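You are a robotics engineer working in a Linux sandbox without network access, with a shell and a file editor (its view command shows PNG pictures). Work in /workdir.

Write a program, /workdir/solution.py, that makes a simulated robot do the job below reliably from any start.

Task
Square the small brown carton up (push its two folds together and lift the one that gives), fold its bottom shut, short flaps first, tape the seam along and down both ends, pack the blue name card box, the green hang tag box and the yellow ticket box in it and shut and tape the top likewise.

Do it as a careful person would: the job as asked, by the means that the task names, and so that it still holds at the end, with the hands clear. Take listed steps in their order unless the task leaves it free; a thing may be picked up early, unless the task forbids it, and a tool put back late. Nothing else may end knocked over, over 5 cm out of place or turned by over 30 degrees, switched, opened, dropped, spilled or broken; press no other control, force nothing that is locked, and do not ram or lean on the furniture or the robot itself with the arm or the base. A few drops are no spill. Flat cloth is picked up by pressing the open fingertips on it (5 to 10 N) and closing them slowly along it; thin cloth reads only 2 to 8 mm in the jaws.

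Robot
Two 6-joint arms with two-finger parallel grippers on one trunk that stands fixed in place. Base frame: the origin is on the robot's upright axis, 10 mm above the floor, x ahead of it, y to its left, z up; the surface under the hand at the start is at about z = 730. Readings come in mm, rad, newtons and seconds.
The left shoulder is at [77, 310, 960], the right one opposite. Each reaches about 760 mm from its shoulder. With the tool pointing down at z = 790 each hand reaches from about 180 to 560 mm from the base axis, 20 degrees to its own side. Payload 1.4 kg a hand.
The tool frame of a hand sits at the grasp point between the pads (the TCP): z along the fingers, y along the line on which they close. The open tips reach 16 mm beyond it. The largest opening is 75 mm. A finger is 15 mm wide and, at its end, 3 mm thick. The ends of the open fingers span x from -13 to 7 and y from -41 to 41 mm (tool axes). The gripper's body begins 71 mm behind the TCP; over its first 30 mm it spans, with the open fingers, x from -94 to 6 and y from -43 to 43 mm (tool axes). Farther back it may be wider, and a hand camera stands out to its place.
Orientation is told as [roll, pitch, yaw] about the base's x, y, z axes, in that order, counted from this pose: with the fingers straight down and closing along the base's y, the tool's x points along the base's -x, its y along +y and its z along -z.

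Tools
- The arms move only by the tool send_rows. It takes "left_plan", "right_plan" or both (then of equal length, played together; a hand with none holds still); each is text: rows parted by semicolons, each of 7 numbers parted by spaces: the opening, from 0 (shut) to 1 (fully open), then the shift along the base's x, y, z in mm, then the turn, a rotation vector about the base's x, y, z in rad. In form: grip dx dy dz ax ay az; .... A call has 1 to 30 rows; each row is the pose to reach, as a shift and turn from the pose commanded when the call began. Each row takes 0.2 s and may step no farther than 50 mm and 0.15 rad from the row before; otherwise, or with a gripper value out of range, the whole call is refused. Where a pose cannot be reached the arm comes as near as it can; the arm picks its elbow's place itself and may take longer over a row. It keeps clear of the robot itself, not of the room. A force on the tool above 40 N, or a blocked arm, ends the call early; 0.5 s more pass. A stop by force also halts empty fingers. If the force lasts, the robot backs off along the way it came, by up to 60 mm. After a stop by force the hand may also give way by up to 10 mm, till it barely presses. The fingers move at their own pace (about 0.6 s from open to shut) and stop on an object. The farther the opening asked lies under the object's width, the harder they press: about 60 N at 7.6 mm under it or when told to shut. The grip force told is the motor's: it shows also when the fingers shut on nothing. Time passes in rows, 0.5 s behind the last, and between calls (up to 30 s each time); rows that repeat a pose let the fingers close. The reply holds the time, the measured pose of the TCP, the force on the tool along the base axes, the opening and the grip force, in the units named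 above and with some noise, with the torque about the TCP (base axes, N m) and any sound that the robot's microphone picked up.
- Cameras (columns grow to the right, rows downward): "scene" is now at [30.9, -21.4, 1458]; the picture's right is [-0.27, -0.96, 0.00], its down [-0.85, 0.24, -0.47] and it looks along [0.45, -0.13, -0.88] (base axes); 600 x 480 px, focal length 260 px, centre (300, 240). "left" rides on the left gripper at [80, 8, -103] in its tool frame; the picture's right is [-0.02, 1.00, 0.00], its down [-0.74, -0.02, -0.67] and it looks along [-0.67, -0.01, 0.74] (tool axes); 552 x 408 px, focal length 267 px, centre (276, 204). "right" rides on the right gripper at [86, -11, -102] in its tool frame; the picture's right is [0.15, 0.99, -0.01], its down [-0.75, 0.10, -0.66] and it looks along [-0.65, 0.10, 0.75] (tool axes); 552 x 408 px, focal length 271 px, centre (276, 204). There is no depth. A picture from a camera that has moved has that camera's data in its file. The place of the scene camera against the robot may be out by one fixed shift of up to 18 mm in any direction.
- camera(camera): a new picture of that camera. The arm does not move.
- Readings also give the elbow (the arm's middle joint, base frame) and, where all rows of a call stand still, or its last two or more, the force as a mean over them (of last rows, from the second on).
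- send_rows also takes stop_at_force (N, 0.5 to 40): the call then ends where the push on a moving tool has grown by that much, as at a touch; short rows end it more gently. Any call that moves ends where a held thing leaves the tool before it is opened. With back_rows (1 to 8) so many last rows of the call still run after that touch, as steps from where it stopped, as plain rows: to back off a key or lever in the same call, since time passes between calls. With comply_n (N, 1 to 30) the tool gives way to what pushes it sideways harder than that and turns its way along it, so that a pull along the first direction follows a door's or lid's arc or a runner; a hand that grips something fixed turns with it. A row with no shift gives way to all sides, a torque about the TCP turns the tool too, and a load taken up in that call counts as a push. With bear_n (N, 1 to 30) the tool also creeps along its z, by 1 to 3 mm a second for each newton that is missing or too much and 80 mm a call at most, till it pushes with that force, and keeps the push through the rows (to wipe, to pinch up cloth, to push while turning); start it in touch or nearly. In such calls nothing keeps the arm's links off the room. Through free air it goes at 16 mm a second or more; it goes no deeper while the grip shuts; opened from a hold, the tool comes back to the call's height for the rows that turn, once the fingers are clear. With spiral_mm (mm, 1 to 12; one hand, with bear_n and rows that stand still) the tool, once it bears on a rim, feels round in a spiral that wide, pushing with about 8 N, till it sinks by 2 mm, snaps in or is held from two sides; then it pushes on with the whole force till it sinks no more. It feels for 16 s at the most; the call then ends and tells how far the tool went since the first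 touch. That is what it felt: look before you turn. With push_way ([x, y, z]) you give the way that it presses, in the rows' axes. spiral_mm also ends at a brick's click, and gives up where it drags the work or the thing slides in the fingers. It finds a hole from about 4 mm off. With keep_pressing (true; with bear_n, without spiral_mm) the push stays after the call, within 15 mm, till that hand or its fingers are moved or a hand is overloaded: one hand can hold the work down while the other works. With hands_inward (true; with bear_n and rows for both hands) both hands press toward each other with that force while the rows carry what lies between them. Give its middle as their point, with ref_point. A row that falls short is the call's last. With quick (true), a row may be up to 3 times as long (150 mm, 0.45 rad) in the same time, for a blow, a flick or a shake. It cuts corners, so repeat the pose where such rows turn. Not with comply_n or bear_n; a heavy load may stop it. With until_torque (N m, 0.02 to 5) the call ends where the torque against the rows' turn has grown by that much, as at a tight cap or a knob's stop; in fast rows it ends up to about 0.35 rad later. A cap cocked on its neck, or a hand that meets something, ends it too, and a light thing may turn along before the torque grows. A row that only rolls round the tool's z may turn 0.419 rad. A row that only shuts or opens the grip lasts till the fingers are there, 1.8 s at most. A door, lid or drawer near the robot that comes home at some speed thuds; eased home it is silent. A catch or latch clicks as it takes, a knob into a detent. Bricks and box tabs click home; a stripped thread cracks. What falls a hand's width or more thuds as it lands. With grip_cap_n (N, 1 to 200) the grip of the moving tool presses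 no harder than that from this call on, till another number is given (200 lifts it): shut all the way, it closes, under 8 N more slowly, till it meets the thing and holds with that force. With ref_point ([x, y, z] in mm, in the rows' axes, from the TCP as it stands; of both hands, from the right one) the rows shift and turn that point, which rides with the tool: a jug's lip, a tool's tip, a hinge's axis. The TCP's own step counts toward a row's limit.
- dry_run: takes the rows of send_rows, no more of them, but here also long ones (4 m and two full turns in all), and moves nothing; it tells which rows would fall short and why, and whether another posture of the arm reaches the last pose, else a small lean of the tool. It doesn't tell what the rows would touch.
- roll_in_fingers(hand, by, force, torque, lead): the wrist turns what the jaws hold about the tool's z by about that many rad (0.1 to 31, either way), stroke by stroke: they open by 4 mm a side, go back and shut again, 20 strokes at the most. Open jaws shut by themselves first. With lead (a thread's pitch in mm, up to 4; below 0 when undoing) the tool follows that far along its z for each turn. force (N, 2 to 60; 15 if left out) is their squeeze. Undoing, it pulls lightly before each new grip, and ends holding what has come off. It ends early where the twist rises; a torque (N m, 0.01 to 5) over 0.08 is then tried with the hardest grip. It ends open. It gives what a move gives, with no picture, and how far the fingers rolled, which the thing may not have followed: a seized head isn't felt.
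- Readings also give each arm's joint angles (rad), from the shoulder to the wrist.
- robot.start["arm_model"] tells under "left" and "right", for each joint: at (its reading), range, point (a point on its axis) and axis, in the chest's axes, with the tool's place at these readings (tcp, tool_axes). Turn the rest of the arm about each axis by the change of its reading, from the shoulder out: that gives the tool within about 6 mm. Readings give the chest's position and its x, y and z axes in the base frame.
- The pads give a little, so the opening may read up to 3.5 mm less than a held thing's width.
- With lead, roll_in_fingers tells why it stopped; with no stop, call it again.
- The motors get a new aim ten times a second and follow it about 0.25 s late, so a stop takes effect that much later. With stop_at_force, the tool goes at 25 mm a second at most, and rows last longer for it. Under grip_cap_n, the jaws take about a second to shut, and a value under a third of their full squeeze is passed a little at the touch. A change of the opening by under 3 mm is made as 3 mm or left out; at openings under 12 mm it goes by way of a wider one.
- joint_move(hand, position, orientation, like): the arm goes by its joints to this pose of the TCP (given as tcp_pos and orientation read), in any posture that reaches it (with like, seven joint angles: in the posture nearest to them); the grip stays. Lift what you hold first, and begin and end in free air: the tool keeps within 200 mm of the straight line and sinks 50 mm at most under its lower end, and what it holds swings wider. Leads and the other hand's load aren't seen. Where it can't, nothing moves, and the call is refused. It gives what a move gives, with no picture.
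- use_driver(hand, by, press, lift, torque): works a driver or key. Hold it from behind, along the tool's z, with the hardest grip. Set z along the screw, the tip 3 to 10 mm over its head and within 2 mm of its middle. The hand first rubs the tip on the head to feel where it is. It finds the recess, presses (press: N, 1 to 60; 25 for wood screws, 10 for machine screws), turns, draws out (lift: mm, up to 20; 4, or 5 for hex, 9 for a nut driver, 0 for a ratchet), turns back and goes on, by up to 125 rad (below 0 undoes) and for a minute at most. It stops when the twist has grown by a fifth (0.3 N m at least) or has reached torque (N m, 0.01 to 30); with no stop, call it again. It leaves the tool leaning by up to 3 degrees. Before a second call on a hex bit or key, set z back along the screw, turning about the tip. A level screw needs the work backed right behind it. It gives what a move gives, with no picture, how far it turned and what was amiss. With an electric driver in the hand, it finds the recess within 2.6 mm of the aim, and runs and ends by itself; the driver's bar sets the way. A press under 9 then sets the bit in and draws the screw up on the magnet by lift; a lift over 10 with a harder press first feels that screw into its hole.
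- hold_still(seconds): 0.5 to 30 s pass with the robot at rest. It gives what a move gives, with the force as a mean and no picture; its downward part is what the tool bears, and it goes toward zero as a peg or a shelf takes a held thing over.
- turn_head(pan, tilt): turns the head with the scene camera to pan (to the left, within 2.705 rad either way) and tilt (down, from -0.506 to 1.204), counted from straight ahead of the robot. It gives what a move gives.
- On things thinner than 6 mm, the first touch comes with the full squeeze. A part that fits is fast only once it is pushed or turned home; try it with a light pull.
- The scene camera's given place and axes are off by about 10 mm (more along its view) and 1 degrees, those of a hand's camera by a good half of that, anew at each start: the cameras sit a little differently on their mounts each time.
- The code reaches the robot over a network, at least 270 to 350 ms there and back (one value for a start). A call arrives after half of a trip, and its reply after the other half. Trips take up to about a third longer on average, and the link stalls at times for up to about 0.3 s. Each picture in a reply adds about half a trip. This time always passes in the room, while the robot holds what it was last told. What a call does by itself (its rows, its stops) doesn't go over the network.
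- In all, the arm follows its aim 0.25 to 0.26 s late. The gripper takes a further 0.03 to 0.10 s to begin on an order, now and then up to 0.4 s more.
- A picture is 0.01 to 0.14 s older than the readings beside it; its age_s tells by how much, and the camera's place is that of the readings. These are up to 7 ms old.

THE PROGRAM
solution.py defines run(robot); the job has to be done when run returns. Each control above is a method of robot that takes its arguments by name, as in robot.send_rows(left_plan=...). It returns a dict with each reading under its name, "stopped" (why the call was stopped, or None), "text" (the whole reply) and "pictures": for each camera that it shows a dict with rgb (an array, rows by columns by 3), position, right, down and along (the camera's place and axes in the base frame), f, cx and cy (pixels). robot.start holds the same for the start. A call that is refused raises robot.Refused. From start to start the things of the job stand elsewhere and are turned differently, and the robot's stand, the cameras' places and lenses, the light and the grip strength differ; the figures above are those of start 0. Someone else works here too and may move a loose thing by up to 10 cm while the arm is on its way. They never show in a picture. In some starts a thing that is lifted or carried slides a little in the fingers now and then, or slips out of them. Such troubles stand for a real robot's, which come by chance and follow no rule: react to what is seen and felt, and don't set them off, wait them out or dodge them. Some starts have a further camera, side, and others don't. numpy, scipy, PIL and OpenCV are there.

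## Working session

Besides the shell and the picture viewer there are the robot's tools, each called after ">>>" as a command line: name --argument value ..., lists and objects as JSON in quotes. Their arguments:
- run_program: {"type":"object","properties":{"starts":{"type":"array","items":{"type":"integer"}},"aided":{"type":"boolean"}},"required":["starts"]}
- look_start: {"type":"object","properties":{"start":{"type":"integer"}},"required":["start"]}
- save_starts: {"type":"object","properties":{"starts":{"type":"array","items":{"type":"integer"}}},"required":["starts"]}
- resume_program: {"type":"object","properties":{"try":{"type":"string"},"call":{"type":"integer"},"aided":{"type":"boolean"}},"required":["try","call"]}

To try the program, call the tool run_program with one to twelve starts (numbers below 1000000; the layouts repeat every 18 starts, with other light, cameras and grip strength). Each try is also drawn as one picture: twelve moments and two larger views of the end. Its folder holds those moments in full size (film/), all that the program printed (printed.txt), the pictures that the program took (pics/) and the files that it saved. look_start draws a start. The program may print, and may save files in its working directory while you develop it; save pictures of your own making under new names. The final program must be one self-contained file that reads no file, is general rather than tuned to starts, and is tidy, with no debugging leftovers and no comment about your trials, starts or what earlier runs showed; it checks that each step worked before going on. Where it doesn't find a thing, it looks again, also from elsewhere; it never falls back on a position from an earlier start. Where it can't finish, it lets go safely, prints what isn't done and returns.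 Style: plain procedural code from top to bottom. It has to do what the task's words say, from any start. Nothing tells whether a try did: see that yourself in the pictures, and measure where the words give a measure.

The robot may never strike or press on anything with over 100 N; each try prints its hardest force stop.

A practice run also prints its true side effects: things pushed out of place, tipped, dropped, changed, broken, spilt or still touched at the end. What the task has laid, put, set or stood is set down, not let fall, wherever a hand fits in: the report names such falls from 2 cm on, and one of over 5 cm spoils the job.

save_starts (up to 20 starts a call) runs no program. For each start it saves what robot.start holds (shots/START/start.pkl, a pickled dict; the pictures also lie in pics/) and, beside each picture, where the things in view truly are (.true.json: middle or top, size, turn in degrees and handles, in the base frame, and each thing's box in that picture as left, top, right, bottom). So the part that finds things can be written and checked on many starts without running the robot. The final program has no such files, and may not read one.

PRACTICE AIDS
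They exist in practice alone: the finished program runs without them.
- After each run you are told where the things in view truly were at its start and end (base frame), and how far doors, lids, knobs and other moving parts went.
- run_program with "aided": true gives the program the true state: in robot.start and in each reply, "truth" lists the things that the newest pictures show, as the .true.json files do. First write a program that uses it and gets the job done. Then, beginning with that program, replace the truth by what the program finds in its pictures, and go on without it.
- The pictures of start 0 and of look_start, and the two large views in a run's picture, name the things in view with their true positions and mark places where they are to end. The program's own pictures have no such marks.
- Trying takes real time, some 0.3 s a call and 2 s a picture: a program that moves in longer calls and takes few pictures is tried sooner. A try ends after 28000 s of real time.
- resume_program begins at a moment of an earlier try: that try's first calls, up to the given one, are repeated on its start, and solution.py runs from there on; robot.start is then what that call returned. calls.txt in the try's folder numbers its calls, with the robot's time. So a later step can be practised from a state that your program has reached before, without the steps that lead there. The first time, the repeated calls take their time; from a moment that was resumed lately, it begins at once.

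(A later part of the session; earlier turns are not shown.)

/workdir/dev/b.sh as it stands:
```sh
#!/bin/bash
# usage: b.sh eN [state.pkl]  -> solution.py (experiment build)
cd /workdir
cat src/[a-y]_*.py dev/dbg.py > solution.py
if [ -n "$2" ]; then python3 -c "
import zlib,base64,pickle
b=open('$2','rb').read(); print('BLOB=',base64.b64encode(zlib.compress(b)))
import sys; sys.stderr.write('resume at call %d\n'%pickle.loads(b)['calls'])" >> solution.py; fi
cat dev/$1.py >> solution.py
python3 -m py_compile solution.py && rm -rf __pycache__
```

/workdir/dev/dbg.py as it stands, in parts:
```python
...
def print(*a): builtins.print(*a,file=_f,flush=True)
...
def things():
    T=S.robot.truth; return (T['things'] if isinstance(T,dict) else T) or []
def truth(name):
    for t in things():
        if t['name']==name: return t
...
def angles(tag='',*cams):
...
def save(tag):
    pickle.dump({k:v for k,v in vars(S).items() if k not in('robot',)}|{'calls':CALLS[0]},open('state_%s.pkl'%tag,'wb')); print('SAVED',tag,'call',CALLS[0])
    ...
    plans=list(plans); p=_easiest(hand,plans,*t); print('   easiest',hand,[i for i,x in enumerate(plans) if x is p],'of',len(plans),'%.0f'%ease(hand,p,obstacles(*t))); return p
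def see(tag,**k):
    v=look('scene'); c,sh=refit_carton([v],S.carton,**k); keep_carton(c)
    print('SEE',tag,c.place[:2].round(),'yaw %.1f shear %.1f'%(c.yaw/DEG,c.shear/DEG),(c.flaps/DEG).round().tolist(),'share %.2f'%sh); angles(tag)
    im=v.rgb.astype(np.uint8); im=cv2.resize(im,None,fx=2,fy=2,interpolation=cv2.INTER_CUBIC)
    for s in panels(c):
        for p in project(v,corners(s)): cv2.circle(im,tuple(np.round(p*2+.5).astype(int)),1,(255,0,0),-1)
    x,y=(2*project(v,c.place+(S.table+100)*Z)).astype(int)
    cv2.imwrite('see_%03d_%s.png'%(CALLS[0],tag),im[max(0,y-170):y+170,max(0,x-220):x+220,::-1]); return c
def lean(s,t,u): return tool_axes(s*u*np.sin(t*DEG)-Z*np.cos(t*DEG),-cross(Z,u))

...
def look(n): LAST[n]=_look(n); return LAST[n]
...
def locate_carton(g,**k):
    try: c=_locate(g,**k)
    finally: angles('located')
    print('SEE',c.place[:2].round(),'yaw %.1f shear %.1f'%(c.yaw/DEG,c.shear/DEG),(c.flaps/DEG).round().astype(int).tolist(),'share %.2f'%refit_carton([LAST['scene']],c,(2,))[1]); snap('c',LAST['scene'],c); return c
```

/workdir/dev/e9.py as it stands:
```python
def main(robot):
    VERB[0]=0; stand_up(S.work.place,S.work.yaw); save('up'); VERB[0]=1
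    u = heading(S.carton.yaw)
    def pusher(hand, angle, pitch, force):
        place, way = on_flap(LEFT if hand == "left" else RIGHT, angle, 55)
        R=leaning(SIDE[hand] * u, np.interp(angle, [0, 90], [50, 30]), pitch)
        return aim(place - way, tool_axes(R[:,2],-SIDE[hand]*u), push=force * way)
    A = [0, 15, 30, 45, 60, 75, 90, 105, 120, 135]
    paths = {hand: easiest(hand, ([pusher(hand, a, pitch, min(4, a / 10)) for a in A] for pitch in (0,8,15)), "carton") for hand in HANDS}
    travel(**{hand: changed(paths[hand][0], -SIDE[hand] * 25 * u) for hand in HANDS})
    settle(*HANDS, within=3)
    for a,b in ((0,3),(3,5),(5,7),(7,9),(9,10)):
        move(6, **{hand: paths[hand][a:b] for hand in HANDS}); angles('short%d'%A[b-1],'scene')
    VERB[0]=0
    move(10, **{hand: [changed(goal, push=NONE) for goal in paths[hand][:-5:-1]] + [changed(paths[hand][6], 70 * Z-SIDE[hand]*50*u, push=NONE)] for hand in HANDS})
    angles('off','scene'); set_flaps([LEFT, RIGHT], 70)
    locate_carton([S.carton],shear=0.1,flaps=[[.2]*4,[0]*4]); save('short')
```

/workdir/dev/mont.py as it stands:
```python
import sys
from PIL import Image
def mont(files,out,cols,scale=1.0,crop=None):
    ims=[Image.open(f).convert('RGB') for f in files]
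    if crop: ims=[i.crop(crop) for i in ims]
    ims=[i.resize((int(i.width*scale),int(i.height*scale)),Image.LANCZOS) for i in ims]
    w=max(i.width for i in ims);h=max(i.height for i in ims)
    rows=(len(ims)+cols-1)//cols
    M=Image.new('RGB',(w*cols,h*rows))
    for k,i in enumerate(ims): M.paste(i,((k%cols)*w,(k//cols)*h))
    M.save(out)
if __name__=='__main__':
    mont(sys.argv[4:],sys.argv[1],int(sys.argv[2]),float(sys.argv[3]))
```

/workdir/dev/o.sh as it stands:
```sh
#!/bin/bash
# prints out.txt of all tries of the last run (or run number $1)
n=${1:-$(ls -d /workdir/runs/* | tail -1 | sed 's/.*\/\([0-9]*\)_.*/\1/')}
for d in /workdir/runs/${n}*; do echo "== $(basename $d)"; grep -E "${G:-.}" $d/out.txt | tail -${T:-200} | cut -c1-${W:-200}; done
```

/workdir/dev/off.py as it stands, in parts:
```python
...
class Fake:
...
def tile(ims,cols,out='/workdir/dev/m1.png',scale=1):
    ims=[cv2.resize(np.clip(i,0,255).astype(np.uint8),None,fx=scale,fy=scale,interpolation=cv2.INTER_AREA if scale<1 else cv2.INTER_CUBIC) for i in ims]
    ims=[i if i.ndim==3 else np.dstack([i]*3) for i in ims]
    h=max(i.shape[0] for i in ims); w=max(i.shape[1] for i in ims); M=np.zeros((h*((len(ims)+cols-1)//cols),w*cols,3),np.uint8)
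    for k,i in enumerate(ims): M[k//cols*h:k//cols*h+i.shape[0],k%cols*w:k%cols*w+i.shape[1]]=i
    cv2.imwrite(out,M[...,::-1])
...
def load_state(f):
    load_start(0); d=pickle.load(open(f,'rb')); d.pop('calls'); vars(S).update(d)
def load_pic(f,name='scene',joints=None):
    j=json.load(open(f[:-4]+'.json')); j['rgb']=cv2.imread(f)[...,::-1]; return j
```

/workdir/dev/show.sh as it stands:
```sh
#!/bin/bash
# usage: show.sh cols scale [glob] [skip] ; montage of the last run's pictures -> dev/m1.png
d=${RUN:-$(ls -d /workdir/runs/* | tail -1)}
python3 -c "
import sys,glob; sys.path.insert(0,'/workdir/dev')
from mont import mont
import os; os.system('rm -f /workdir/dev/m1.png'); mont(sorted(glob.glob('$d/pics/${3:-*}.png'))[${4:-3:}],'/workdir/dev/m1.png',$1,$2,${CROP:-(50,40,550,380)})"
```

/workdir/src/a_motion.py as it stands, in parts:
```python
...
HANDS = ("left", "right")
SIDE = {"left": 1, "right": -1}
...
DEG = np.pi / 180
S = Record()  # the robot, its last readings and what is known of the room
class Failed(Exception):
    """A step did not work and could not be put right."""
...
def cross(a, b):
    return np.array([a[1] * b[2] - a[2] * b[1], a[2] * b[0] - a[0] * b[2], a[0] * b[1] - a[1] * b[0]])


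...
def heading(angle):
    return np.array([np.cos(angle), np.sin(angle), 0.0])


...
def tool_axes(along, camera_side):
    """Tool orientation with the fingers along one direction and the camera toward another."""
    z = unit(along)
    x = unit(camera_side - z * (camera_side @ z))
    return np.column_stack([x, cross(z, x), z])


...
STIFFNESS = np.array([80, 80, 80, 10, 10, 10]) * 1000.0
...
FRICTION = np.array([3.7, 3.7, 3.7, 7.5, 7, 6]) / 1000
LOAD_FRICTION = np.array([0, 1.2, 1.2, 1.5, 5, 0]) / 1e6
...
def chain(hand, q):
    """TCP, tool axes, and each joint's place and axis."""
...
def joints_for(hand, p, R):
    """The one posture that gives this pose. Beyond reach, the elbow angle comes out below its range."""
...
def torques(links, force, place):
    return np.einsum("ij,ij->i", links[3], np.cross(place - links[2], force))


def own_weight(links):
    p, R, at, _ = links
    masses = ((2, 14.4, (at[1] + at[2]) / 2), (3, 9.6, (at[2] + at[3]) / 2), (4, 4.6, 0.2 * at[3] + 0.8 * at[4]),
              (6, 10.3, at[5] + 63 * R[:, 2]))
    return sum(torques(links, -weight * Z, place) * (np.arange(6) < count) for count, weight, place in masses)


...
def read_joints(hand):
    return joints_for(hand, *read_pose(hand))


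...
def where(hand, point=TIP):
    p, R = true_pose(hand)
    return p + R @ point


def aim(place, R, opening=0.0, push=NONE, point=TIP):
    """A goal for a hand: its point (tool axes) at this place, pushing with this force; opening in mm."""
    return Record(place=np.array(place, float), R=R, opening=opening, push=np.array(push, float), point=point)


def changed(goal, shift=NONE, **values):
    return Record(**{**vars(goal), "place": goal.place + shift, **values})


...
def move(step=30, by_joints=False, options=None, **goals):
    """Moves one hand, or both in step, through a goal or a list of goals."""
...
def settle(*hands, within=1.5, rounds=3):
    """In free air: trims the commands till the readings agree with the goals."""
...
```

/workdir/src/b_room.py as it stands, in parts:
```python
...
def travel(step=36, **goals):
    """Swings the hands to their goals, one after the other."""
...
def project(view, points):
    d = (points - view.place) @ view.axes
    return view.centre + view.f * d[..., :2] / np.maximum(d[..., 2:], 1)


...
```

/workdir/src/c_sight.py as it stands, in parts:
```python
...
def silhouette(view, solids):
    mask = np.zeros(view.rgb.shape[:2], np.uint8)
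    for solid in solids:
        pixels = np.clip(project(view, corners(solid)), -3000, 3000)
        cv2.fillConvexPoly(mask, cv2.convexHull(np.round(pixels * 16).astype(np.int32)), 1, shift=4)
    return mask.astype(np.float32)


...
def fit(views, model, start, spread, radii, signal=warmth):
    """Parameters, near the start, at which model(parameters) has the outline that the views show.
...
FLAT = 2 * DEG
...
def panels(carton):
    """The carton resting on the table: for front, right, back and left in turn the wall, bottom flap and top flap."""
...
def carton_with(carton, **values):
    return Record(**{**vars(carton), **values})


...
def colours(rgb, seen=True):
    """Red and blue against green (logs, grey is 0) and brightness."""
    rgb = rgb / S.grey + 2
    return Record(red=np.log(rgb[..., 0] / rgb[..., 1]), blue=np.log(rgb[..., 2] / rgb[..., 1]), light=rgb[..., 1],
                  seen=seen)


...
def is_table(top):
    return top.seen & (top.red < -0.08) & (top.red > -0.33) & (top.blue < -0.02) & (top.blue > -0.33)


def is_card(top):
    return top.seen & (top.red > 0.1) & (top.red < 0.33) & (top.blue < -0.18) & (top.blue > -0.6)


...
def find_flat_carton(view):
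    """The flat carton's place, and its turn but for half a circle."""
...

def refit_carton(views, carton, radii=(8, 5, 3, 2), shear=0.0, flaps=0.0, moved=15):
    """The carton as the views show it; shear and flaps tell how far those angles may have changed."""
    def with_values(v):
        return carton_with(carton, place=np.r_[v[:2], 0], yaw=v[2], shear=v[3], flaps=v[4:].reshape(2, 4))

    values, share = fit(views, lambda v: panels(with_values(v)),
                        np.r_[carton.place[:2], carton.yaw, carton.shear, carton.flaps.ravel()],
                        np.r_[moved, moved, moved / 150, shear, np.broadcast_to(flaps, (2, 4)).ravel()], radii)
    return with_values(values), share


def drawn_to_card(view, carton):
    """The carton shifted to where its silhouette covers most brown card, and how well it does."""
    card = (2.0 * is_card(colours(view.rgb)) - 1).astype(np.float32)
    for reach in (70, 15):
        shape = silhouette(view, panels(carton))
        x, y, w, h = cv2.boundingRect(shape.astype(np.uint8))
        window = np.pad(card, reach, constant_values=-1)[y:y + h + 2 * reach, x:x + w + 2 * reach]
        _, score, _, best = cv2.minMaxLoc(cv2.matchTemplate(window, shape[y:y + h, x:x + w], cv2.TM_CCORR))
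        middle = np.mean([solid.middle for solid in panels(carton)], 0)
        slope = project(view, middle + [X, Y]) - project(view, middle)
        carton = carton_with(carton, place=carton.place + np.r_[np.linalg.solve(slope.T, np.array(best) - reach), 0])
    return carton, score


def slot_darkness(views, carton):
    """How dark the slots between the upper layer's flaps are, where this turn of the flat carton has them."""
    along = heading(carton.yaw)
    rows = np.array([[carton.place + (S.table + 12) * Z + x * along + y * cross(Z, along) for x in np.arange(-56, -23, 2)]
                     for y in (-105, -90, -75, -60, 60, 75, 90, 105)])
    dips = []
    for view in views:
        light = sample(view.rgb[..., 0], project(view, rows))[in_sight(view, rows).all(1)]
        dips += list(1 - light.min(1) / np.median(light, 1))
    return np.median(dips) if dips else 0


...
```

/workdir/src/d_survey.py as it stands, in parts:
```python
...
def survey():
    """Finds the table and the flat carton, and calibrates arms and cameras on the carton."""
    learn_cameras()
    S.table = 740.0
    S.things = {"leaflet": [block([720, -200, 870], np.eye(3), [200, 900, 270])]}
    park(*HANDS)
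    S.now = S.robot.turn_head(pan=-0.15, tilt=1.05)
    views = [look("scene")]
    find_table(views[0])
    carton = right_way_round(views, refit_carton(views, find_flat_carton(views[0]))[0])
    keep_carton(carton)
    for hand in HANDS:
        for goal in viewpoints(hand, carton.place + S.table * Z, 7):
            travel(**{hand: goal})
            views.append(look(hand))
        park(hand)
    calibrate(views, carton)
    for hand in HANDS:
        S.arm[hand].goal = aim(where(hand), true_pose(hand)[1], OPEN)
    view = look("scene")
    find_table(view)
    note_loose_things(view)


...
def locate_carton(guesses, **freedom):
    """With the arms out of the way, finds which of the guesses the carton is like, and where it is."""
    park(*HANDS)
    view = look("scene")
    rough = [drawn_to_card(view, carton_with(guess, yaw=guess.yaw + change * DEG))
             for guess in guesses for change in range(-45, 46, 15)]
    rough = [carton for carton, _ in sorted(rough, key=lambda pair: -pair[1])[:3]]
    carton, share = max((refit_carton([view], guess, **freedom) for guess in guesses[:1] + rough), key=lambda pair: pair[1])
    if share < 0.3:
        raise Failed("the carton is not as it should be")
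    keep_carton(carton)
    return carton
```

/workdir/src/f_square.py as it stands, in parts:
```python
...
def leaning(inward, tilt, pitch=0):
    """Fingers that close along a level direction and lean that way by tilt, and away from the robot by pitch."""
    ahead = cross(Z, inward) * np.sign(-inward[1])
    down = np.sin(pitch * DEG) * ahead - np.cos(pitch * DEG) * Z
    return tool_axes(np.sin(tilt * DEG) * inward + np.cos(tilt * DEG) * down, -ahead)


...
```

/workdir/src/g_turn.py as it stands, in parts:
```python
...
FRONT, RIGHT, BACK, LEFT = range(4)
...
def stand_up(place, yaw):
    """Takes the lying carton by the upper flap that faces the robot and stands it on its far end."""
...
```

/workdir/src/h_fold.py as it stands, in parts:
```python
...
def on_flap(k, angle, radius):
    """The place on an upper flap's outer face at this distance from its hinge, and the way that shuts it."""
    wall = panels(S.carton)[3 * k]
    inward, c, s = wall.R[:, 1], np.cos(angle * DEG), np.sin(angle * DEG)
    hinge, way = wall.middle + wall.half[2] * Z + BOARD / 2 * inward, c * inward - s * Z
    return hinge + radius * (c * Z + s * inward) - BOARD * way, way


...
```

View /workdir/dev/m1.png

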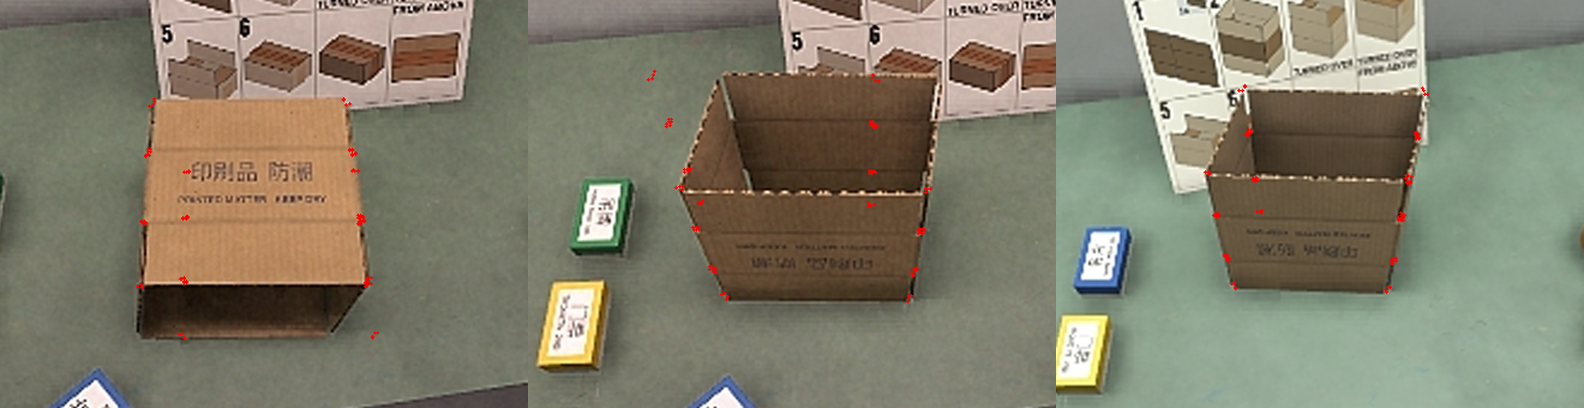

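```bash
cd /workdir && cat >> dev/off.py <<'EOF'
def view_of(f,name='scene'):
    p=load_pic(f); S.robot=Fake({'pictures':{name:p}}); v=look(name); v.arms=[np.zeros((1,4))]; return v
EOF
cat > dev/t6.py <<'EOF'
exec(open('dev/off.py').read())
ims=[]
for st,d,ks in (('027_start22/state_sq','027_start22',[-10]),('027_start22/state_sq','030_start22',[3]),('027_start23/state_sq','029_start23',[5]),('021_start4/state_sq','021_start4',[-1])):
    load_state('runs/%s.pkl'%st); fs=sorted(glob.glob('runs/%s/pics/*scene.png'%d))
    for k in ks:
        v=view_of(fs[k]); c=colours(cv2.GaussianBlur(v.rgb,(0,0),0.8)); crop=lambda i:i[80:330,130:470]
        ims+=[crop(v.rgb),crop(np.dstack([is_card(c),is_table(c),0*c.red])*255),crop(np.clip((c.red-c.blue)*400,0,255)),crop(np.clip(128+c.red*400,0,255))]
tile(ims,4,scale=0.9)
EOF
python3 dev/t6.py
```

```text
(no output)
```

View /workdir/dev/m1.png

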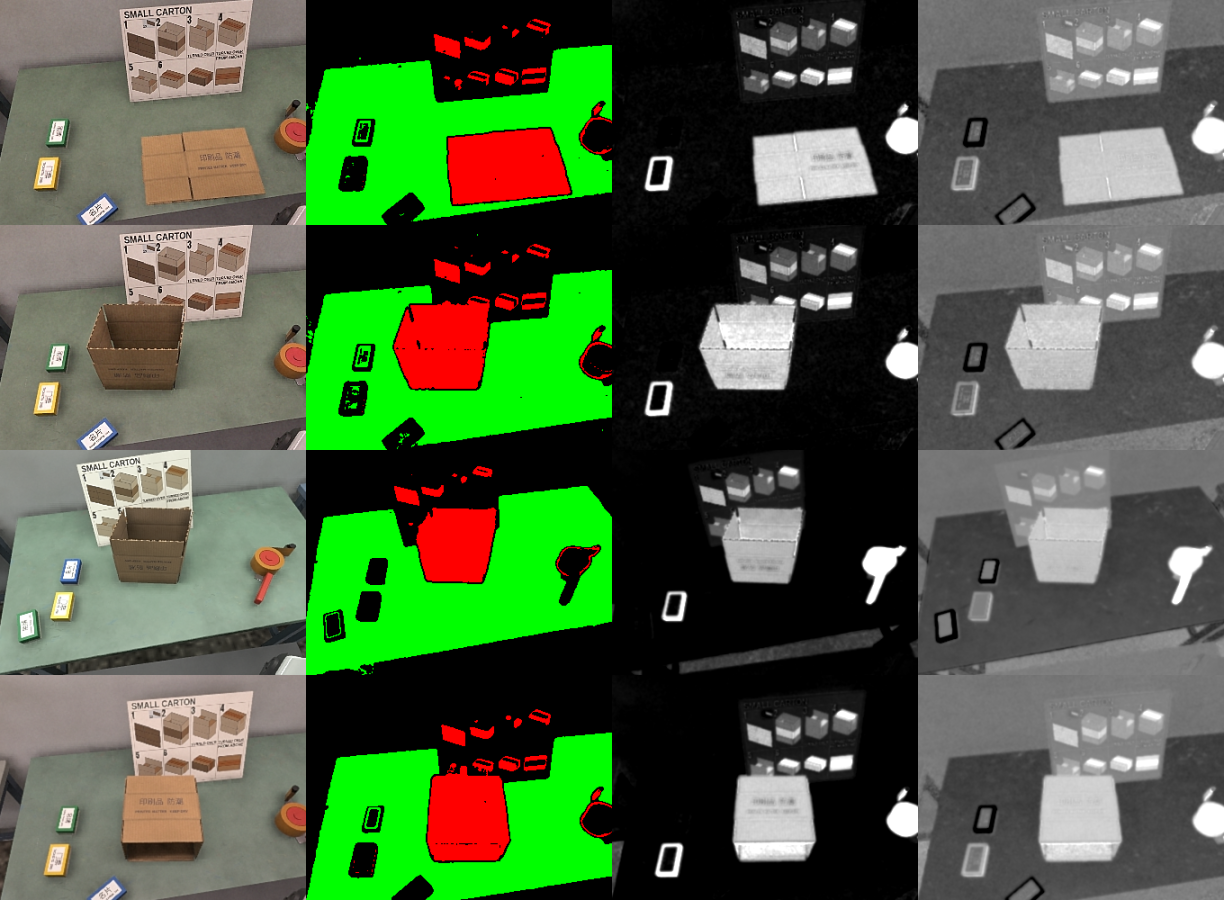

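```bash
cd /workdir && python3 - <<'EOF'
s=open('src/c_sight.py').read()
a=s.index('def refit_carton'); b=s.index('def slot_darkness')
s=s[:a]+'''def carton_values(carton):
    return np.r_[carton.place[:2], carton.yaw, carton.shear, carton.flaps.ravel()]


def carton_from(carton, v):
    return carton_with(carton, place=np.r_[v[:2], 0], yaw=v[2], shear=max(FLAT, v[3]), flaps=v[4:].reshape(2, 4))


def leeway(shear=0.0, flaps=0.0):
    """How far the carton's values may have changed."""
    return np.r_[15, 15, 0.1, shear, np.broadcast_to(flaps, (2, 4)).ravel()]


def refit_carton(views, carton, spread=leeway(), radii=(5, 3, 2)):
    values, share = fit(views, lambda v: panels(carton_from(carton, v)), carton_values(carton), spread, radii)
    return carton_from(carton, values), share


def drawn_to_card(view, carton, spread):
    """The carton changed so that its silhouette covers most brown card and least else, and how well it does."""
    card = (2.0 * is_card(colours(cv2.GaussianBlur(view.rgb, (0, 0), 0.8))) - 1).astype(np.float32)
    for reach in (70, 15):
        shape = silhouette(view, panels(carton))
        x, y, w, h = cv2.boundingRect(shape.astype(np.uint8))
        window = np.pad(card, reach, constant_values=-1)[y:y + h + 2 * reach, x:x + w + 2 * reach]
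        _, score, _, best = cv2.minMaxLoc(cv2.matchTemplate(window, shape[y:y + h, x:x + w], cv2.TM_CCORR))
        middle = np.mean([solid.middle for solid in panels(carton)], 0)
        slope = project(view, middle + [X, Y]) - project(view, middle)
        carton = carton_with(carton, place=carton.place + np.r_[np.linalg.solve(slope.T, np.array(best) - reach), 0])
    values, score = carton_values(carton), -np.inf
    for size in (2, 1, 1, 1, 0.5, 0.5, 0.5, 0.25, 0.25, 0.25):
        for step in np.diag(size * spread)[spread > 0]:
            for trial in (values + step, values - step):
                covered = np.vdot(silhouette(view, panels(carton_from(carton, trial))), card)
                if covered > score:
                    values, score = trial, covered
    return carton_from(carton, values), score


'''+s[b:]
s=s.replace("values, score = carton_values(carton), -np.inf","values, score = carton_values(carton), np.vdot(silhouette(view, panels(carton)), card)").replace("_, score, _, best = cv2.minMaxLoc(cv2.matchTemplate(window, shape[y:y + h, x:x + w], cv2.TM_CCORR))","best = cv2.minMaxLoc(cv2.matchTemplate(window, shape[y:y + h, x:x + w], cv2.TM_CCORR))[3]")
open('src/c_sight.py','w').write(s)
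s=open('src/d_survey.py').read()
a=s.index('    rough = [drawn_to_card'); b=s.index('    if share < 0.3:\n        raise Failed("the carton is not')
s=s[:a]+'''    spread = leeway(**freedom)
    rough = max((drawn_to_card(view, carton_with(guess, yaw=guess.yaw + change * DEG), spread)
                 for guess in guesses for change in (0, -25, 25)), key=lambda pair: pair[1])[0]
    carton, share = refit_carton([view], rough, spread)
'''+s[b:]
s=s.replace("refit_carton(views, find_flat_carton(views[0]))","refit_carton(views, find_flat_carton(views[0]), radii=(8, 5, 3, 2))")
open('src/d_survey.py','w').write(s)
s=open('dev/dbg.py').read()
s=s.replace("refit_carton([LAST['scene']],c,(2,))","refit_carton([LAST['scene']],c,radii=(2,))")
a=s.index('def see(');b=s.index('def lean(');s=s[:a]+s[b:]
open('dev/dbg.py','w').write(s)
EOF
cat > dev/t6.py <<'EOF'
exec(open('dev/off.py').read())
import time
park=lambda *a:0
for st,f,t in (('027_start22','027_start22/pics/'+sorted(x for x in __import__('os').listdir('runs/027_start22/pics') if 'scene.png' in x)[5],0),('027_start22',sorted(glob.glob('runs/030_start22/pics/*scene.png'))[3][5:],1),('027_start23',sorted(glob.glob('runs/029_start23/pics/*scene.png'))[5][5:],1),('027_start22',sorted(glob.glob('runs/030_start22/pics/*scene.png'))[-1][5:],1)):
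    load_state('runs/%s/state_sq.pkl'%st); v=view_of('runs/'+f); t0=time.time()
    c=locate_carton([carton_with(S.carton,turns=k) for k in (0,1)],shear=0.15); print(c.place,c.yaw/DEG,c.shear/DEG,c.turns,time.time()-t0)
EOF
python3 dev/t6.py
```

```text
[411.81 -90.3    0.  ] -98.35736533193094 82.3583131002067 0 0.334348201751709
[432.51 -40.87   0.  ] -99.23756925978002 80.17147851113508 1 0.33212852478027344
[609.73 -83.68   0.  ] -99.80890744711897 90.00340700590974 0 0.3236565589904785
[459.18  21.27   0.  ] -73.32495424665332 45.37433376244714 1 0.3371870517730713
```

```bash
cd /workdir && cat > dev/t7.py <<'EOF'
exec(open('dev/off.py').read())
load_state('runs/027_start23/state_sq.pkl'); v=view_of(sorted(glob.glob('runs/029_start23/pics/*scene.png'))[5]); ims=[]
for k in (0,1):
  for ch in (0,-25,25):
    c,s=drawn_to_card(v,carton_with(S.carton,turns=k,yaw=S.carton.yaw+ch*DEG),leeway(shear=.15)); c2,sh=refit_carton([v],c,leeway(shear=.15)); print(k,c.place,round(c.yaw/DEG),round(c.shear/DEG),s,round(sh,2))
EOF
python3 dev/t7.py
```

```text
0 [613.21 -85.99   0.  ] -101 87 5553.0 0.32
0 [611.73 -96.91   0.  ] -109 89 5551.0 0.25
0 [616.68 -78.13   0.  ] -98 74 5499.0 0.19
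1 [566.11 -85.35   0.  ] -104 85 5526.0 0.56
1 [562.39 -86.43   0.  ] -106 87 5508.0 0.5
1 [560.47 -89.23   0.  ] -91 70 5511.0 0.53
```

```bash
cd /workdir && python3 - <<'EOF'
s=open('src/d_survey.py').read()
a=s.index('    rough = max((drawn_to_card'); b=s.index('    if share < 0.3:\n        raise Failed("the carton is not')
s=s[:a]+'''    rough = [drawn_to_card(view, carton_with(guess, yaw=guess.yaw + change * DEG), spread)
             for guess in guesses for change in (0, -25, 25)]
    carton, share, _ = max(((*refit_carton([view], carton, spread), covered) for carton, covered in rough),
                           key=lambda found: (2 + found[1]) * found[2])
'''+s[b:]
open('src/d_survey.py','w').write(s)
s=open('dev/e9.py').read()
s=s.replace("stand_up(S.work.place,S.work.yaw); save('up')","locate_carton([S.carton],shear=.15); save('up')").replace("-SIDE[hand]*u), push","-SIDE[hand]*u), 60, push")
open('dev/e9.py','w').write(s)
EOF
dev/b.sh e9 runs/030_start22/state_up.pkl
```

```text
resume at call 103
```

>>> resume_program --try "030_start22" --call 103 --aided true

```text
start 22: the program ran to its end; ended at 320 s after 19 calls; force stops 0; side effects: none; picture: runs/031_start22/film.png
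truly, at the start (base frame, mm): small brown carton middle [332.0, -135.0, 739.0], turned -93.0 degrees; blue name card box middle [216.0, 116.0, 753.0], turned -56.0 degrees; small brown carton inside top [293.0, -133.0, 810.0], turned -93.0 degrees; green hang tag box middle [467.0, 127.0, 753.0], turned -155.0 degrees; yellow ticket box middle [349.0, 198.0, 753.0], turned 151.0 degrees; small brown carton left bottom flap middle [257.0, -91.0, 745.0], turned to 0.0 degrees (shut 90.0, open 0.0); small brown carton front bottom flap middle [251.0, -131.0, 739.0], turned to 0.0 degrees (shut 90.0, open 0.0); small brown carton left wall middle [334.0, -95.0, 745.0], turned to 2.0 degrees (shut 90.0, open 0.0); small brown carton left top flap middle [412.0, -100.0, 745.0], turned to 0.0 degrees (shut 90.0, open 0.0); small brown carton front top flap middle [413.0, -140.0, 739.0], turned to 0.0 degrees (shut 90.0, open 0.0); small brown carton back bottom flap middle [243.0, -270.0, 747.0], turned to 0.0 degrees (shut 90.0, open 0.0); small brown carton back wall middle [324.0, -275.0, 747.0], turned to 178.0 degrees (shut 90.0, open 0.0); small brown carton back top flap middle [405.0, -280.0, 747.0], turned to 0.0 degrees (shut 90.0, open 0.0)
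truly, at the end (base frame, mm): small brown carton middle [360.0, 19.0, 853.0], turned -41.0 degrees; blue name card box middle [216.0, 116.0, 753.0], turned -56.0 degrees; small brown carton inside top [407.0, 74.0, 893.0], turned -41.0 degrees; green hang tag box middle [502.0, 238.0, 753.0], turned 173.0 degrees; yellow ticket box middle [358.0, 264.0, 753.0], turned 174.0 degrees; red tape gun middle [333.0, -542.0, 766.0], turned 7.0 degrees; small brown carton left bottom flap middle [338.0, 128.0, 931.0], turned to 0.2 degrees (shut 90.0, open 0.0); small brown carton left wall middle [338.0, 128.0, 853.0], turned to 69.8 degrees (shut 90.0, open 0.0); small brown carton left top flap middle [338.0, 128.0, 776.0], turned to 0.0 degrees (shut 90.0, open 0.0)
truly, parts that move: small brown carton left bottom flap turns from 90 (shut) to 0 (open) degrees: 0 at the start, 0 to 3.2 on the way, 0.2 at the end; small brown carton front bottom flap turns from 90 (shut) to 0 (open) degrees: 0 at the start, -1.4 to 0 on the way, -1.1 at the end; small brown carton left wall turns from 90 (shut) to 0 (open) degrees: 2 at the start, 2 to 82 on the way, 69.8 at the end; small brown carton left top flap turns from 90 (shut) to 0 (open) degrees: 0 at the start, 0 to 0 on the way, 0 at the end; small brown carton front top flap turns from 90 (shut) to 0 (open) degrees: 0 at the start, -2.9 to 1.3 on the way, 0.4 at the end; small brown carton back bottom flap turns from 90 (shut) to 0 (open) degrees: 0 at the start, -10.4 to 7.5 on the way, -1.4 at the end; small brown carton back wall turns from 90 (shut) to 0 (open) degrees: 178 at the start, 98 to 178 on the way, 110.2 at the end; small brown carton back top flap turns from 90 (shut) to 0 (open) degrees: 0 at the start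, -3.9 to 0 on the way, -0.3 at the end
```

```bash
cd /workdir && W=170 dev/o.sh; CROP='(150,100,450,330)' dev/show.sh 4 1.1 '*scene' 1:
```

```text
== 031_start22
## 104 located 273.3 S[356 -15 853] y-99 t90
SEE [433. -41.] yaw -99.4 shear 80.0 [[0, 0, 0, 0], [0, 0, 0, 0]] share 0.61
SAVED up call 104
   easiest left [0] of 3 27
   easiest right [0] of 3 32
   105 l [456.  97. 953.] err [-1.   0.6  0.9] F [1. 1. 1.]
   106 r [ 409. -178.  953.] err [3.1 0.1 4.3] F [-0.  0. -0.]
   107 r [ 409. -178.  953.] err [ 0.3  0.6 -1.8] F [ 1. -0.  1.]
   108 l [443.  45. 948.] err [-7.2 -3.8  0.4] F [-1.  0.  1.]
   108 r [ 423. -127.  948.] err [ 0.3  1.2 -4.7] F [-1. -1. -0.]
## 109 short30 292.0 S[320 -27 853] y-55 t90 lbf=2 lw=49 rbf=3 sh=49
   110 l [436.  25. 930.] err [-9.4 -2.1  9.7] F [-2.  2.  5.]
   110 r [ 430. -107.  930.] err [ -2.6  -4.6 -11.1] F [-1. -2. -1.]
## 111 short60 294.5 S[329 -34 853] y-42 t90 bbf=-2 lbf=2 lw=40 sh=40
   112 l [432.  16. 903.] err [-5.7  1.9 28.4] F [-2.  4. 13.]
   112 r [433. -98. 903.] err [ -3.6 -11.6  -8. ] F [-3. -2.  3.]
## 113 short90 297.0 S[333 -26 853] y-38 t90 bbf=-5 btf=-4 lbf=3 lw=32 sh=32
   114 l [434.  21. 875.] err [-6.1 -2.5 48.4] F [ 0.  2. 24.]
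   114 r [ 431. -102.  875.] err [-3.3 -7.9  3. ] F [-1. -2.  8.]
## 115 short120 299.5 S[334 -20 853] y-37 t90 bbf=-10 btf=-4 ftf=-3 lbf=3 lw=29 rbf=9 sh=29
   116 l [437.  28. 863.] err [-8.7 -8.2 56.3] F [-1.  2. 26.]
   116 r [ 429. -110.  863.] err [-1.4 -4.8  6.1] F [ 0. -2.  9.]
## 117 short135 301.4 S[334 -20 853] y-37 t90 bbf=-10 btf=-4 ftf=-3 lbf=3 lw=29 rbf=10 sh=29
## 119 off 306.1 S[349 -19 861] y-50 t73 bbf=-5 lw=68 sh=68
## 122 located 319.1 S[360  19 853] y-41 t90 lw=70
SEE [430.  52.] yaw -40.1 shear 70.7 [[8, 59, 3, 70], [0, 0, 0, 0]] share 0.59
SAVED short call 122
```

View /workdir/dev/m1.png

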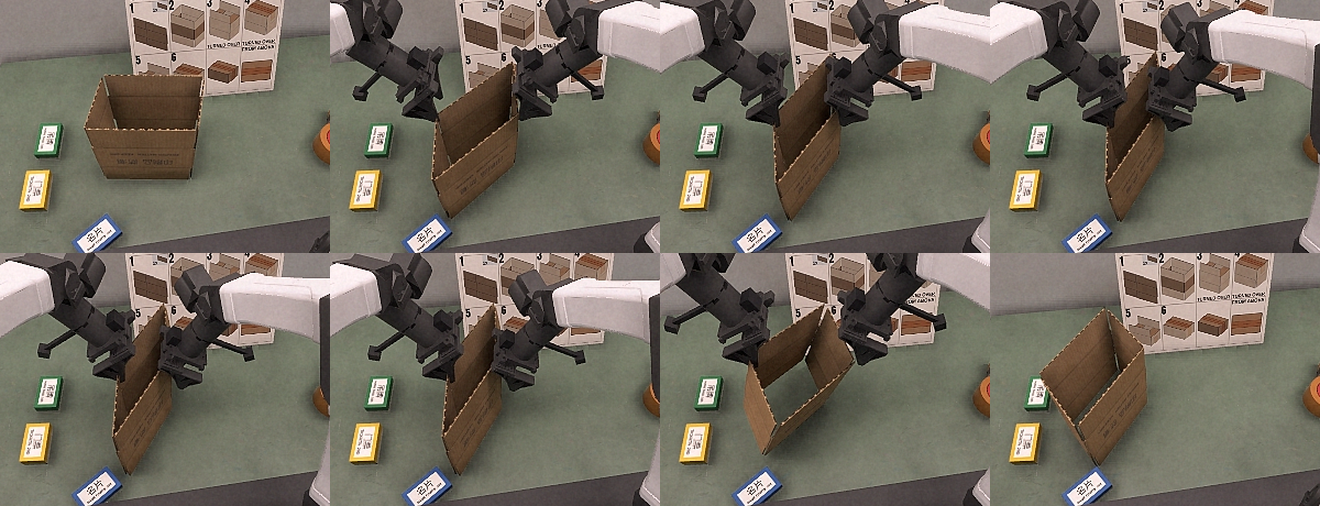

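```bash
cd /workdir && cat >> dev/dbg.py <<'EOF'
def felt(hand):
    """force that the tip exerts, from joint deflection (friction not removed)"""
    q=read_joints(hand); L=chain(hand,q); tau=(joints_for(hand,*S.arm[hand].command)-q)*STIFFNESS; p=L[0]+L[1]@S.arm[hand].goal.point
    J=np.array([torques(L,e,p) for e in np.eye(3)]).T; w=1/((FRICTION+LOAD_FRICTION*np.abs(own_weight(L)))*STIFFNESS)
    return np.linalg.lstsq(J*w[:,None],tau*w,rcond=None)[0]
def true_carton():
    t=truth('small brown carton'); w=[x for x in things() if x['name'].endswith('wall')]
    if not t or not w: return None
    sh=(180-w[0]['now'] if 'back' in w[0]['name'] else w[0]['now'])*DEG; yaw=t['yaw']*DEG
    return carton_with(S.carton,yaw=yaw,shear=sh,place=np.r_[t['centre'][:2],0]+70*heading(yaw+sh*(1 if S.carton.turns==1 else -1)))
EOF
cat > dev/e11.py <<'EOF'
def main(robot):
    VERB[0]=0; locate_carton([S.carton],shear=.15)
    u = heading(S.carton.yaw); G={}
    for hand in HANDS:
        place, way = on_flap(LEFT if hand == "left" else RIGHT, 0, 52)
        R=leaning(SIDE[hand] * u, 65, 0)
        G[hand]=aim(place,tool_axes(R[:,2],-SIDE[hand]*u),60)
    travel(**{h: changed(G[h], -SIDE[h] * 25 * u) for h in HANDS}); settle(*HANDS, within=3)
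    for d in (-12,-4,2,8,14,20,20,26,32,38,44,50,56):
        move(4,**{h: changed(G[h], SIDE[h] * d * u) for h in HANDS}); angles('d%d'%d,'scene'); c=true_carton()
        if c: print('      ',*[(h[0],((where(h)-w.middle)@w.R).round(),felt(h).round(1)) for h,w in zip(HANDS,panels(c)[9::-6])])
EOF
dev/b.sh e11 runs/030_start22/state_up.pkl
```

```text
resume at call 103
```

>>> resume_program --try "030_start22" --call 103 --aided true

```text
start 22: the program ran to its end; ended at 315 s after 31 calls; force stops 0; side effects: small carton back bottom is still touched; small carton right bottom is still touched; small carton left bottom is still touched; picture: runs/032_start22/film.png
truly, at the start (base frame, mm): small brown carton middle [332.0, -135.0, 739.0], turned -93.0 degrees; blue name card box middle [216.0, 116.0, 753.0], turned -56.0 degrees; small brown carton inside top [293.0, -133.0, 810.0], turned -93.0 degrees; green hang tag box middle [467.0, 127.0, 753.0], turned -155.0 degrees; yellow ticket box middle [349.0, 198.0, 753.0], turned 151.0 degrees; small brown carton left bottom flap middle [257.0, -91.0, 745.0], turned to 0.0 degrees (shut 90.0, open 0.0); small brown carton front bottom flap middle [251.0, -131.0, 739.0], turned to 0.0 degrees (shut 90.0, open 0.0); small brown carton left wall middle [334.0, -95.0, 745.0], turned to 2.0 degrees (shut 90.0, open 0.0); small brown carton left top flap middle [412.0, -100.0, 745.0], turned to 0.0 degrees (shut 90.0, open 0.0); small brown carton front top flap middle [413.0, -140.0, 739.0], turned to 0.0 degrees (shut 90.0, open 0.0); small brown carton back bottom flap middle [243.0, -270.0, 747.0], turned to 0.0 degrees (shut 90.0, open 0.0); small brown carton back wall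 middle [324.0, -275.0, 747.0], turned to 178.0 degrees (shut 90.0, open 0.0); small brown carton back top flap middle [405.0, -280.0, 747.0], turned to 0.0 degrees (shut 90.0, open 0.0)
truly, at the end (base frame, mm): small brown carton middle [348.0, -32.0, 853.0], turned -40.0 degrees; blue name card box middle [216.0, 116.0, 753.0], turned -56.0 degrees; small brown carton inside top [394.0, 23.0, 893.0], turned -40.0 degrees; green hang tag box middle [502.0, 238.0, 753.0], turned 173.0 degrees; yellow ticket box middle [358.0, 264.0, 753.0], turned 174.0 degrees; small brown carton back bottom flap middle [491.0, -23.0, 935.0], turned to -2.2 degrees (shut 90.0, open 0.0); small brown carton right bottom flap middle [503.0, -99.0, 931.0], turned to 3.4 degrees (shut 90.0, open 0.0); small brown carton left bottom flap middle [335.0, 44.0, 931.0], turned to 2.0 degrees (shut 90.0, open 0.0); small brown carton front bottom flap middle [347.0, -32.0, 935.0], turned to -0.9 degrees (shut 90.0, open 0.0); small brown carton back wall middle [490.0, -24.0, 853.0], turned to 137.9 degrees (shut 90.0, open 0.0); small brown carton right wall middle [503.0, -101.0, 853.0], turned to 42.1 degrees (shut 90.0, open 0.0); small brown carton left wall middle [335.0, 45.0, 853.0], turned to 42.1 degrees (shut 90.0, open 0.0); small brown carton back top flap middle [490.0, -24.0, 772.0], turned to -0.0 degrees (shut 90.0, open 0.0); small brown carton right top flap middle [503.0, -101.0, 776.0], turned to -0.0 degrees (shut 90.0, open 0.0); small brown carton front top flap middle [348.0, -32.0, 772.0], turned to 0.5 degrees (shut 90.0, open 0.0); leaflet middle [698.0, -227.0, 870.0], turned -92.0 degrees
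truly, parts that move: small brown carton left bottom flap turns from 90 (shut) to 0 (open) degrees: 0 at the start, 0 to 5.2 on the way, 2 at the end; small brown carton front bottom flap turns from 90 (shut) to 0 (open) degrees: 0 at the start, -0.9 to 0 on the way, -0.9 at the end; small brown carton left wall turns from 90 (shut) to 0 (open) degrees: 2 at the start, 2 to 82 on the way, 42.1 at the end; small brown carton left top flap turns from 90 (shut) to 0 (open) degrees: 0 at the start, 0 to 0 on the way, 0 at the end; small brown carton front top flap turns from 90 (shut) to 0 (open) degrees: 0 at the start, 0 to 1.3 on the way, 0.5 at the end; small brown carton back bottom flap turns from 90 (shut) to 0 (open) degrees: 0 at the start, -2.2 to 0.8 on the way, -2.2 at the end; small brown carton back wall turns from 90 (shut) to 0 (open) degrees: 178 at the start, 98 to 178 on the way, 137.9 at the end; small brown carton back top flap turns from 90 (shut) to 0 (open) degrees: 0 at the start, 0 to 0 on the way, -0 at the end
```

```bash
cd /workdir && W=170 dev/o.sh | sed 's/array//g'
```

```text
== 032_start22
## 104 located 273.3 S[356 -15 853] y-99 t90
SEE [433. -41.] yaw -99.6 shear 80.1 [[0, 0, 0, 0], [0, 0, 0, 0]] share 0.63
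## 110 d-12 291.9 S[356 -15 853] y-99 t90 lw=82 sh=82
       ('l', ([ -9., -12.,  93.]), ([ 0.3, -1.3, -0.2])) ('r', ([ 12., -16.,  94.]), ([-0.5,  0.8, -1.3]))
## 112 d-4 294.1 S[354 -19 853] y-98 t90 lw=82 sh=82
       ('l', ([-12.,  -9.,  92.]), ([ 0.2, -1.9, -0.7])) ('r', ([11., -6., 94.]), ([ 0.2,  1.2, -1. ]))
## 114 d2 296.0 S[351 -27 853] y-92 t90 lbf=2 lw=82 rbf=2 sh=82
       ('l', ([-27.,  -4.,  92.]), ([-0. , -1.8, -0.9])) ('r', ([-2., -2., 94.]), ([ 0.6,  2. , -1.4]))
## 116 d8 298.1 S[352 -26 853] y-91 t90 lbf=5 lw=80 rbf=6 sh=80
       ('l', ([-29.,  -0.,  91.]), ([-0.1, -2.6, -1.4])) ('r', ([-2.,  1., 94.]), ([ 0.5,  2.8, -1.8]))
## 118 d14 300.0 S[347 -26 853] y-78 t90 lbf=5 lw=68 rbf=5 sh=68
       ('l', ([-58.,  -0.,  90.]), ([ 0.6, -2.2, -1. ])) ('r', ([-22.,   1.,  93.]), ([ 0.6,  2.8, -1.7]))
## 120 d20 301.9 S[336 -27 853] y-68 t90 lbf=5 lw=60 rbf=4 sh=60
       ('l', ([-86.,   1.,  90.]), ([ 0.6, -2.3, -1.3])) ('r', ([-29.,  -0.,  93.]), ([ 0.7,  2.6, -1.3]))
## 122 d20 303.4 S[336 -27 853] y-68 t90 lbf=5 lw=60 rbf=4 sh=60
       ('l', ([-86.,   1.,  90.]), ([ 0.4, -2.2, -1.2])) ('r', ([-29.,  -0.,  93.]), ([ 0.7,  2.6, -1.3]))
## 124 d26 305.3 S[326 -30 853] y-61 t90 lbf=4 lw=55 rbf=4 sh=55
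       ('l', ([-106.,    1.,   91.]), ([ 0.7, -2.4, -1.2])) ('r', ([-28.,   2.,  95.]), ([ 0.4,  2.3, -1.3]))
## 126 d32 307.2 S[325 -26 853] y-59 t90 lw=53 rbf=4 sh=53
       ('l', ([-109.,    8.,   91.]), ([ 0.9, -2.5, -1.2])) ('r', ([-28.,   1.,  95.]), ([ 0.2,  2.5, -1.5]))
## 128 d38 309.1 S[326 -22 853] y-58 t90 lbf=2 lw=50 rbf=4 sh=50
       ('l', ([-110.,    8.,   90.]), ([ 1. , -2.8, -1.2])) ('r', ([-29.,   3.,  93.]), ([-0.4,  2.5, -1.3]))
## 130 d44 310.9 S[326 -17 853] y-57 t90 lbf=2 lw=47 rbf=5 sh=47
       ('l', ([-111.,   13.,   90.]), ([ 0.9, -2.9, -1.3])) ('r', ([-30.,   2.,  93.]), ([ 0.3,  3.6, -1.6]))
## 132 d50 312.9 S[327 -13 853] y-56 t90 bbf=-2 lbf=3 lw=44 rbf=5 sh=44
       ('l', ([-112.,   18.,   90.]), ([ 1. , -2.6, -1.1])) ('r', ([-30.,   2.,  94.]), ([ 0. ,  4.2, -2.1]))
## 134 d56 314.6 S[348 -32 853] y-40 t90 bbf=-2 lbf=2 lw=42 rbf=3 sh=42
       ('l', ([-107.,   28.,   90.]), ([ 0.5, -1.6, -0.7])) ('r', ([-75.,   4.,  91.]), ([-0.4,  1.4, -0.6]))
```

```bash
cd /workdir && cat > dev/e12.py <<'EOF'
def main(robot):
    VERB[0]=0; c=S.carton; u=heading(c.yaw); ahead=cross(Z,u); top=c.place+(S.table+9)*Z
    hold=aim(top-140*u,leaning(u,20,0)); travel(left=changed(hold,40*Z)); move(10,left=[hold,changed(hold,push=-14*Z)])
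    for name,R,op in [('closed y-lean20',leaning(-u,20),0),('open y-lean20',leaning(-u,20),60),('closed y-lean45',leaning(-u,45),0),
                      ('closed +x low',tool_axes(leaning(-u,25)[:,2],u),0),('open +x low',tool_axes(leaning(-u,25)[:,2],u),60),
                      ('closed -x low',tool_axes(leaning(-u,25)[:,2],-u),0),('open -x low',tool_axes(leaning(-u,25)[:,2],-u),60),('open straight',leaning(-u,0),60)]:
        g=aim(top+90*u+abs(R[2,1])*op/2*Z,R,op)
        travel(right=changed(g,40*Z)); move(10,right=[g,changed(g,push=-6*Z)]); o=[]; p0=where('right')
        for d in (15,30,45):
            move(6,right=changed(g,-d*ahead,push=-6*Z)); f=felt('right'); o.append('%.0f:%.1f/%.1f'%((p0-where('right'))@ahead,-f@ahead,-f[2]))
        print(name,*o); move(15,right=changed(g,-40*ahead+40*Z))
    angles('end','scene')
EOF
dev/b.sh e12 runs/027_start22/state_flat.pkl
```

```text
resume at call 72
```

>>> resume_program --try "027_start22" --call 72 --aided true

```text
start 22: the program ran to its end; ended at 280 s after 52 calls; force stops 0; side effects: small carton left is still touched; picture: runs/033_start22/film.png
truly, at the start (base frame, mm): small brown carton middle [332.0, -135.0, 739.0], turned -93.0 degrees; blue name card box middle [216.0, 116.0, 753.0], turned -56.0 degrees; small brown carton inside top [293.0, -133.0, 810.0], turned -93.0 degrees; green hang tag box middle [467.0, 127.0, 753.0], turned -155.0 degrees; yellow ticket box middle [349.0, 198.0, 753.0], turned 151.0 degrees; small brown carton left bottom flap middle [257.0, -91.0, 745.0], turned to 0.0 degrees (shut 90.0, open 0.0); small brown carton front bottom flap middle [251.0, -131.0, 739.0], turned to 0.0 degrees (shut 90.0, open 0.0); small brown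 carton left wall middle [334.0, -95.0, 745.0], turned to 2.0 degrees (shut 90.0, open 0.0); small brown carton left top flap middle [412.0, -100.0, 745.0], turned to 0.0 degrees (shut 90.0, open 0.0); small brown carton front top flap middle [413.0, -140.0, 739.0], turned to 0.0 degrees (shut 90.0, open 0.0); small brown carton back bottom flap middle [243.0, -270.0, 747.0], turned to 0.0 degrees (shut 90.0, open 0.0); small brown carton back wall middle [324.0, -275.0, 747.0], turned to 178.0 degrees (shut 90.0, open 0.0); small brown carton back top flap middle [405.0, -280.0, 747.0], turned to 0.0 degrees (shut 90.0, open 0.0)
truly, at the end (base frame, mm): small brown carton middle [402.0, -69.0, 739.0], turned -103.0 degrees; blue name card box middle [216.0, 116.0, 753.0], turned -56.0 degrees; small brown carton inside top [363.0, -61.0, 810.0], turned -103.0 degrees; green hang tag box middle [502.0, 238.0, 753.0], turned 173.0 degrees; yellow ticket box middle [358.0, 264.0, 753.0], turned 174.0 degrees; small brown carton left wall middle [410.0, -30.0, 745.0], turned to 2.0 degrees (shut 90.0, open 0.0); small brown carton back wall middle [371.0, -206.0, 747.0], turned to 178.0 degrees (shut 90.0, open 0.0); small brown carton left bottom flap middle [335.0, -13.0, 745.0], turned to 0.0 degrees (shut 90.0, open 0.0); small brown carton back bottom flap middle [291.0, -188.0, 747.0], turned to 0.0 degrees (shut 90.0, open 0.0); small brown carton left top flap middle [486.0, -47.0, 745.0], turned to 0.0 degrees (shut 90.0, open 0.0); small brown carton front bottom flap middle [322.0, -52.0, 739.0], turned to 0.0 degrees (shut 90.0, open 0.0); small brown carton front top flap middle [481.0, -87.0, 739.0], turned to 0.0 degrees (shut 90.0, open 0.0); small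 brown carton back top flap middle [450.0, -224.0, 747.0], turned to 0.0 degrees (shut 90.0, open 0.0); red tape gun middle [333.0, -542.0, 766.0], turned 7.0 degrees; leaflet middle [698.0, -227.0, 870.0], turned -92.0 degrees
truly, parts that move: small brown carton left bottom flap turns from 90 (shut) to 0 (open) degrees: 0 at the start, 0 to 0 on the way, 0 at the end; small brown carton front bottom flap turns from 90 (shut) to 0 (open) degrees: 0 at the start, 0 to 0 on the way, 0 at the end; small brown carton left wall turns from 90 (shut) to 0 (open) degrees: 2 at the start, 2 to 2 on the way, 2 at the end; small brown carton left top flap turns from 90 (shut) to 0 (open) degrees: 0 at the start, 0 to 0 on the way, 0 at the end; small brown carton front top flap turns from 90 (shut) to 0 (open) degrees: 0 at the start, 0 to 0 on the way, 0 at the end; small brown carton back bottom flap turns from 90 (shut) to 0 (open) degrees: 0 at the start, 0 to 0 on the way, 0 at the end; small brown carton back wall turns from 90 (shut) to 0 (open) degrees: 178 at the start, 178 to 178 on the way, 178 at the end; small brown carton back top flap turns from 90 (shut) to 0 (open) degrees: 0 at the start, 0 to 0 on the way, 0 at the end
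```

```bash
cd /workdir && W=170 dev/o.sh | sed 's/array//g'
```

```text
== 033_start22
closed y-lean20 0:1.7/9.1 2:2.7/5.8 7:3.7/6.4
open y-lean20 2:1.1/6.5 3:2.8/7.1 6:3.9/5.8
closed y-lean45 1:1.2/5.3 12:1.5/4.7 27:1.5/4.6
closed +x low 1:1.2/9.6 3:2.7/6.4 16:3.0/4.1
open +x low 1:1.0/9.7 2:2.2/9.6 6:3.5/6.5
closed -x low 1:1.3/5.0 7:2.7/3.9 21:2.6/3.5
open -x low 1:1.0/5.9 3:2.5/5.3 15:2.8/5.1
open straight 1:1.6/8.2 2:2.8/6.4 8:3.6/6.7
## 124 end 279.8 S[402 -69 739] y-103 t0 lw=2 sh=2
```

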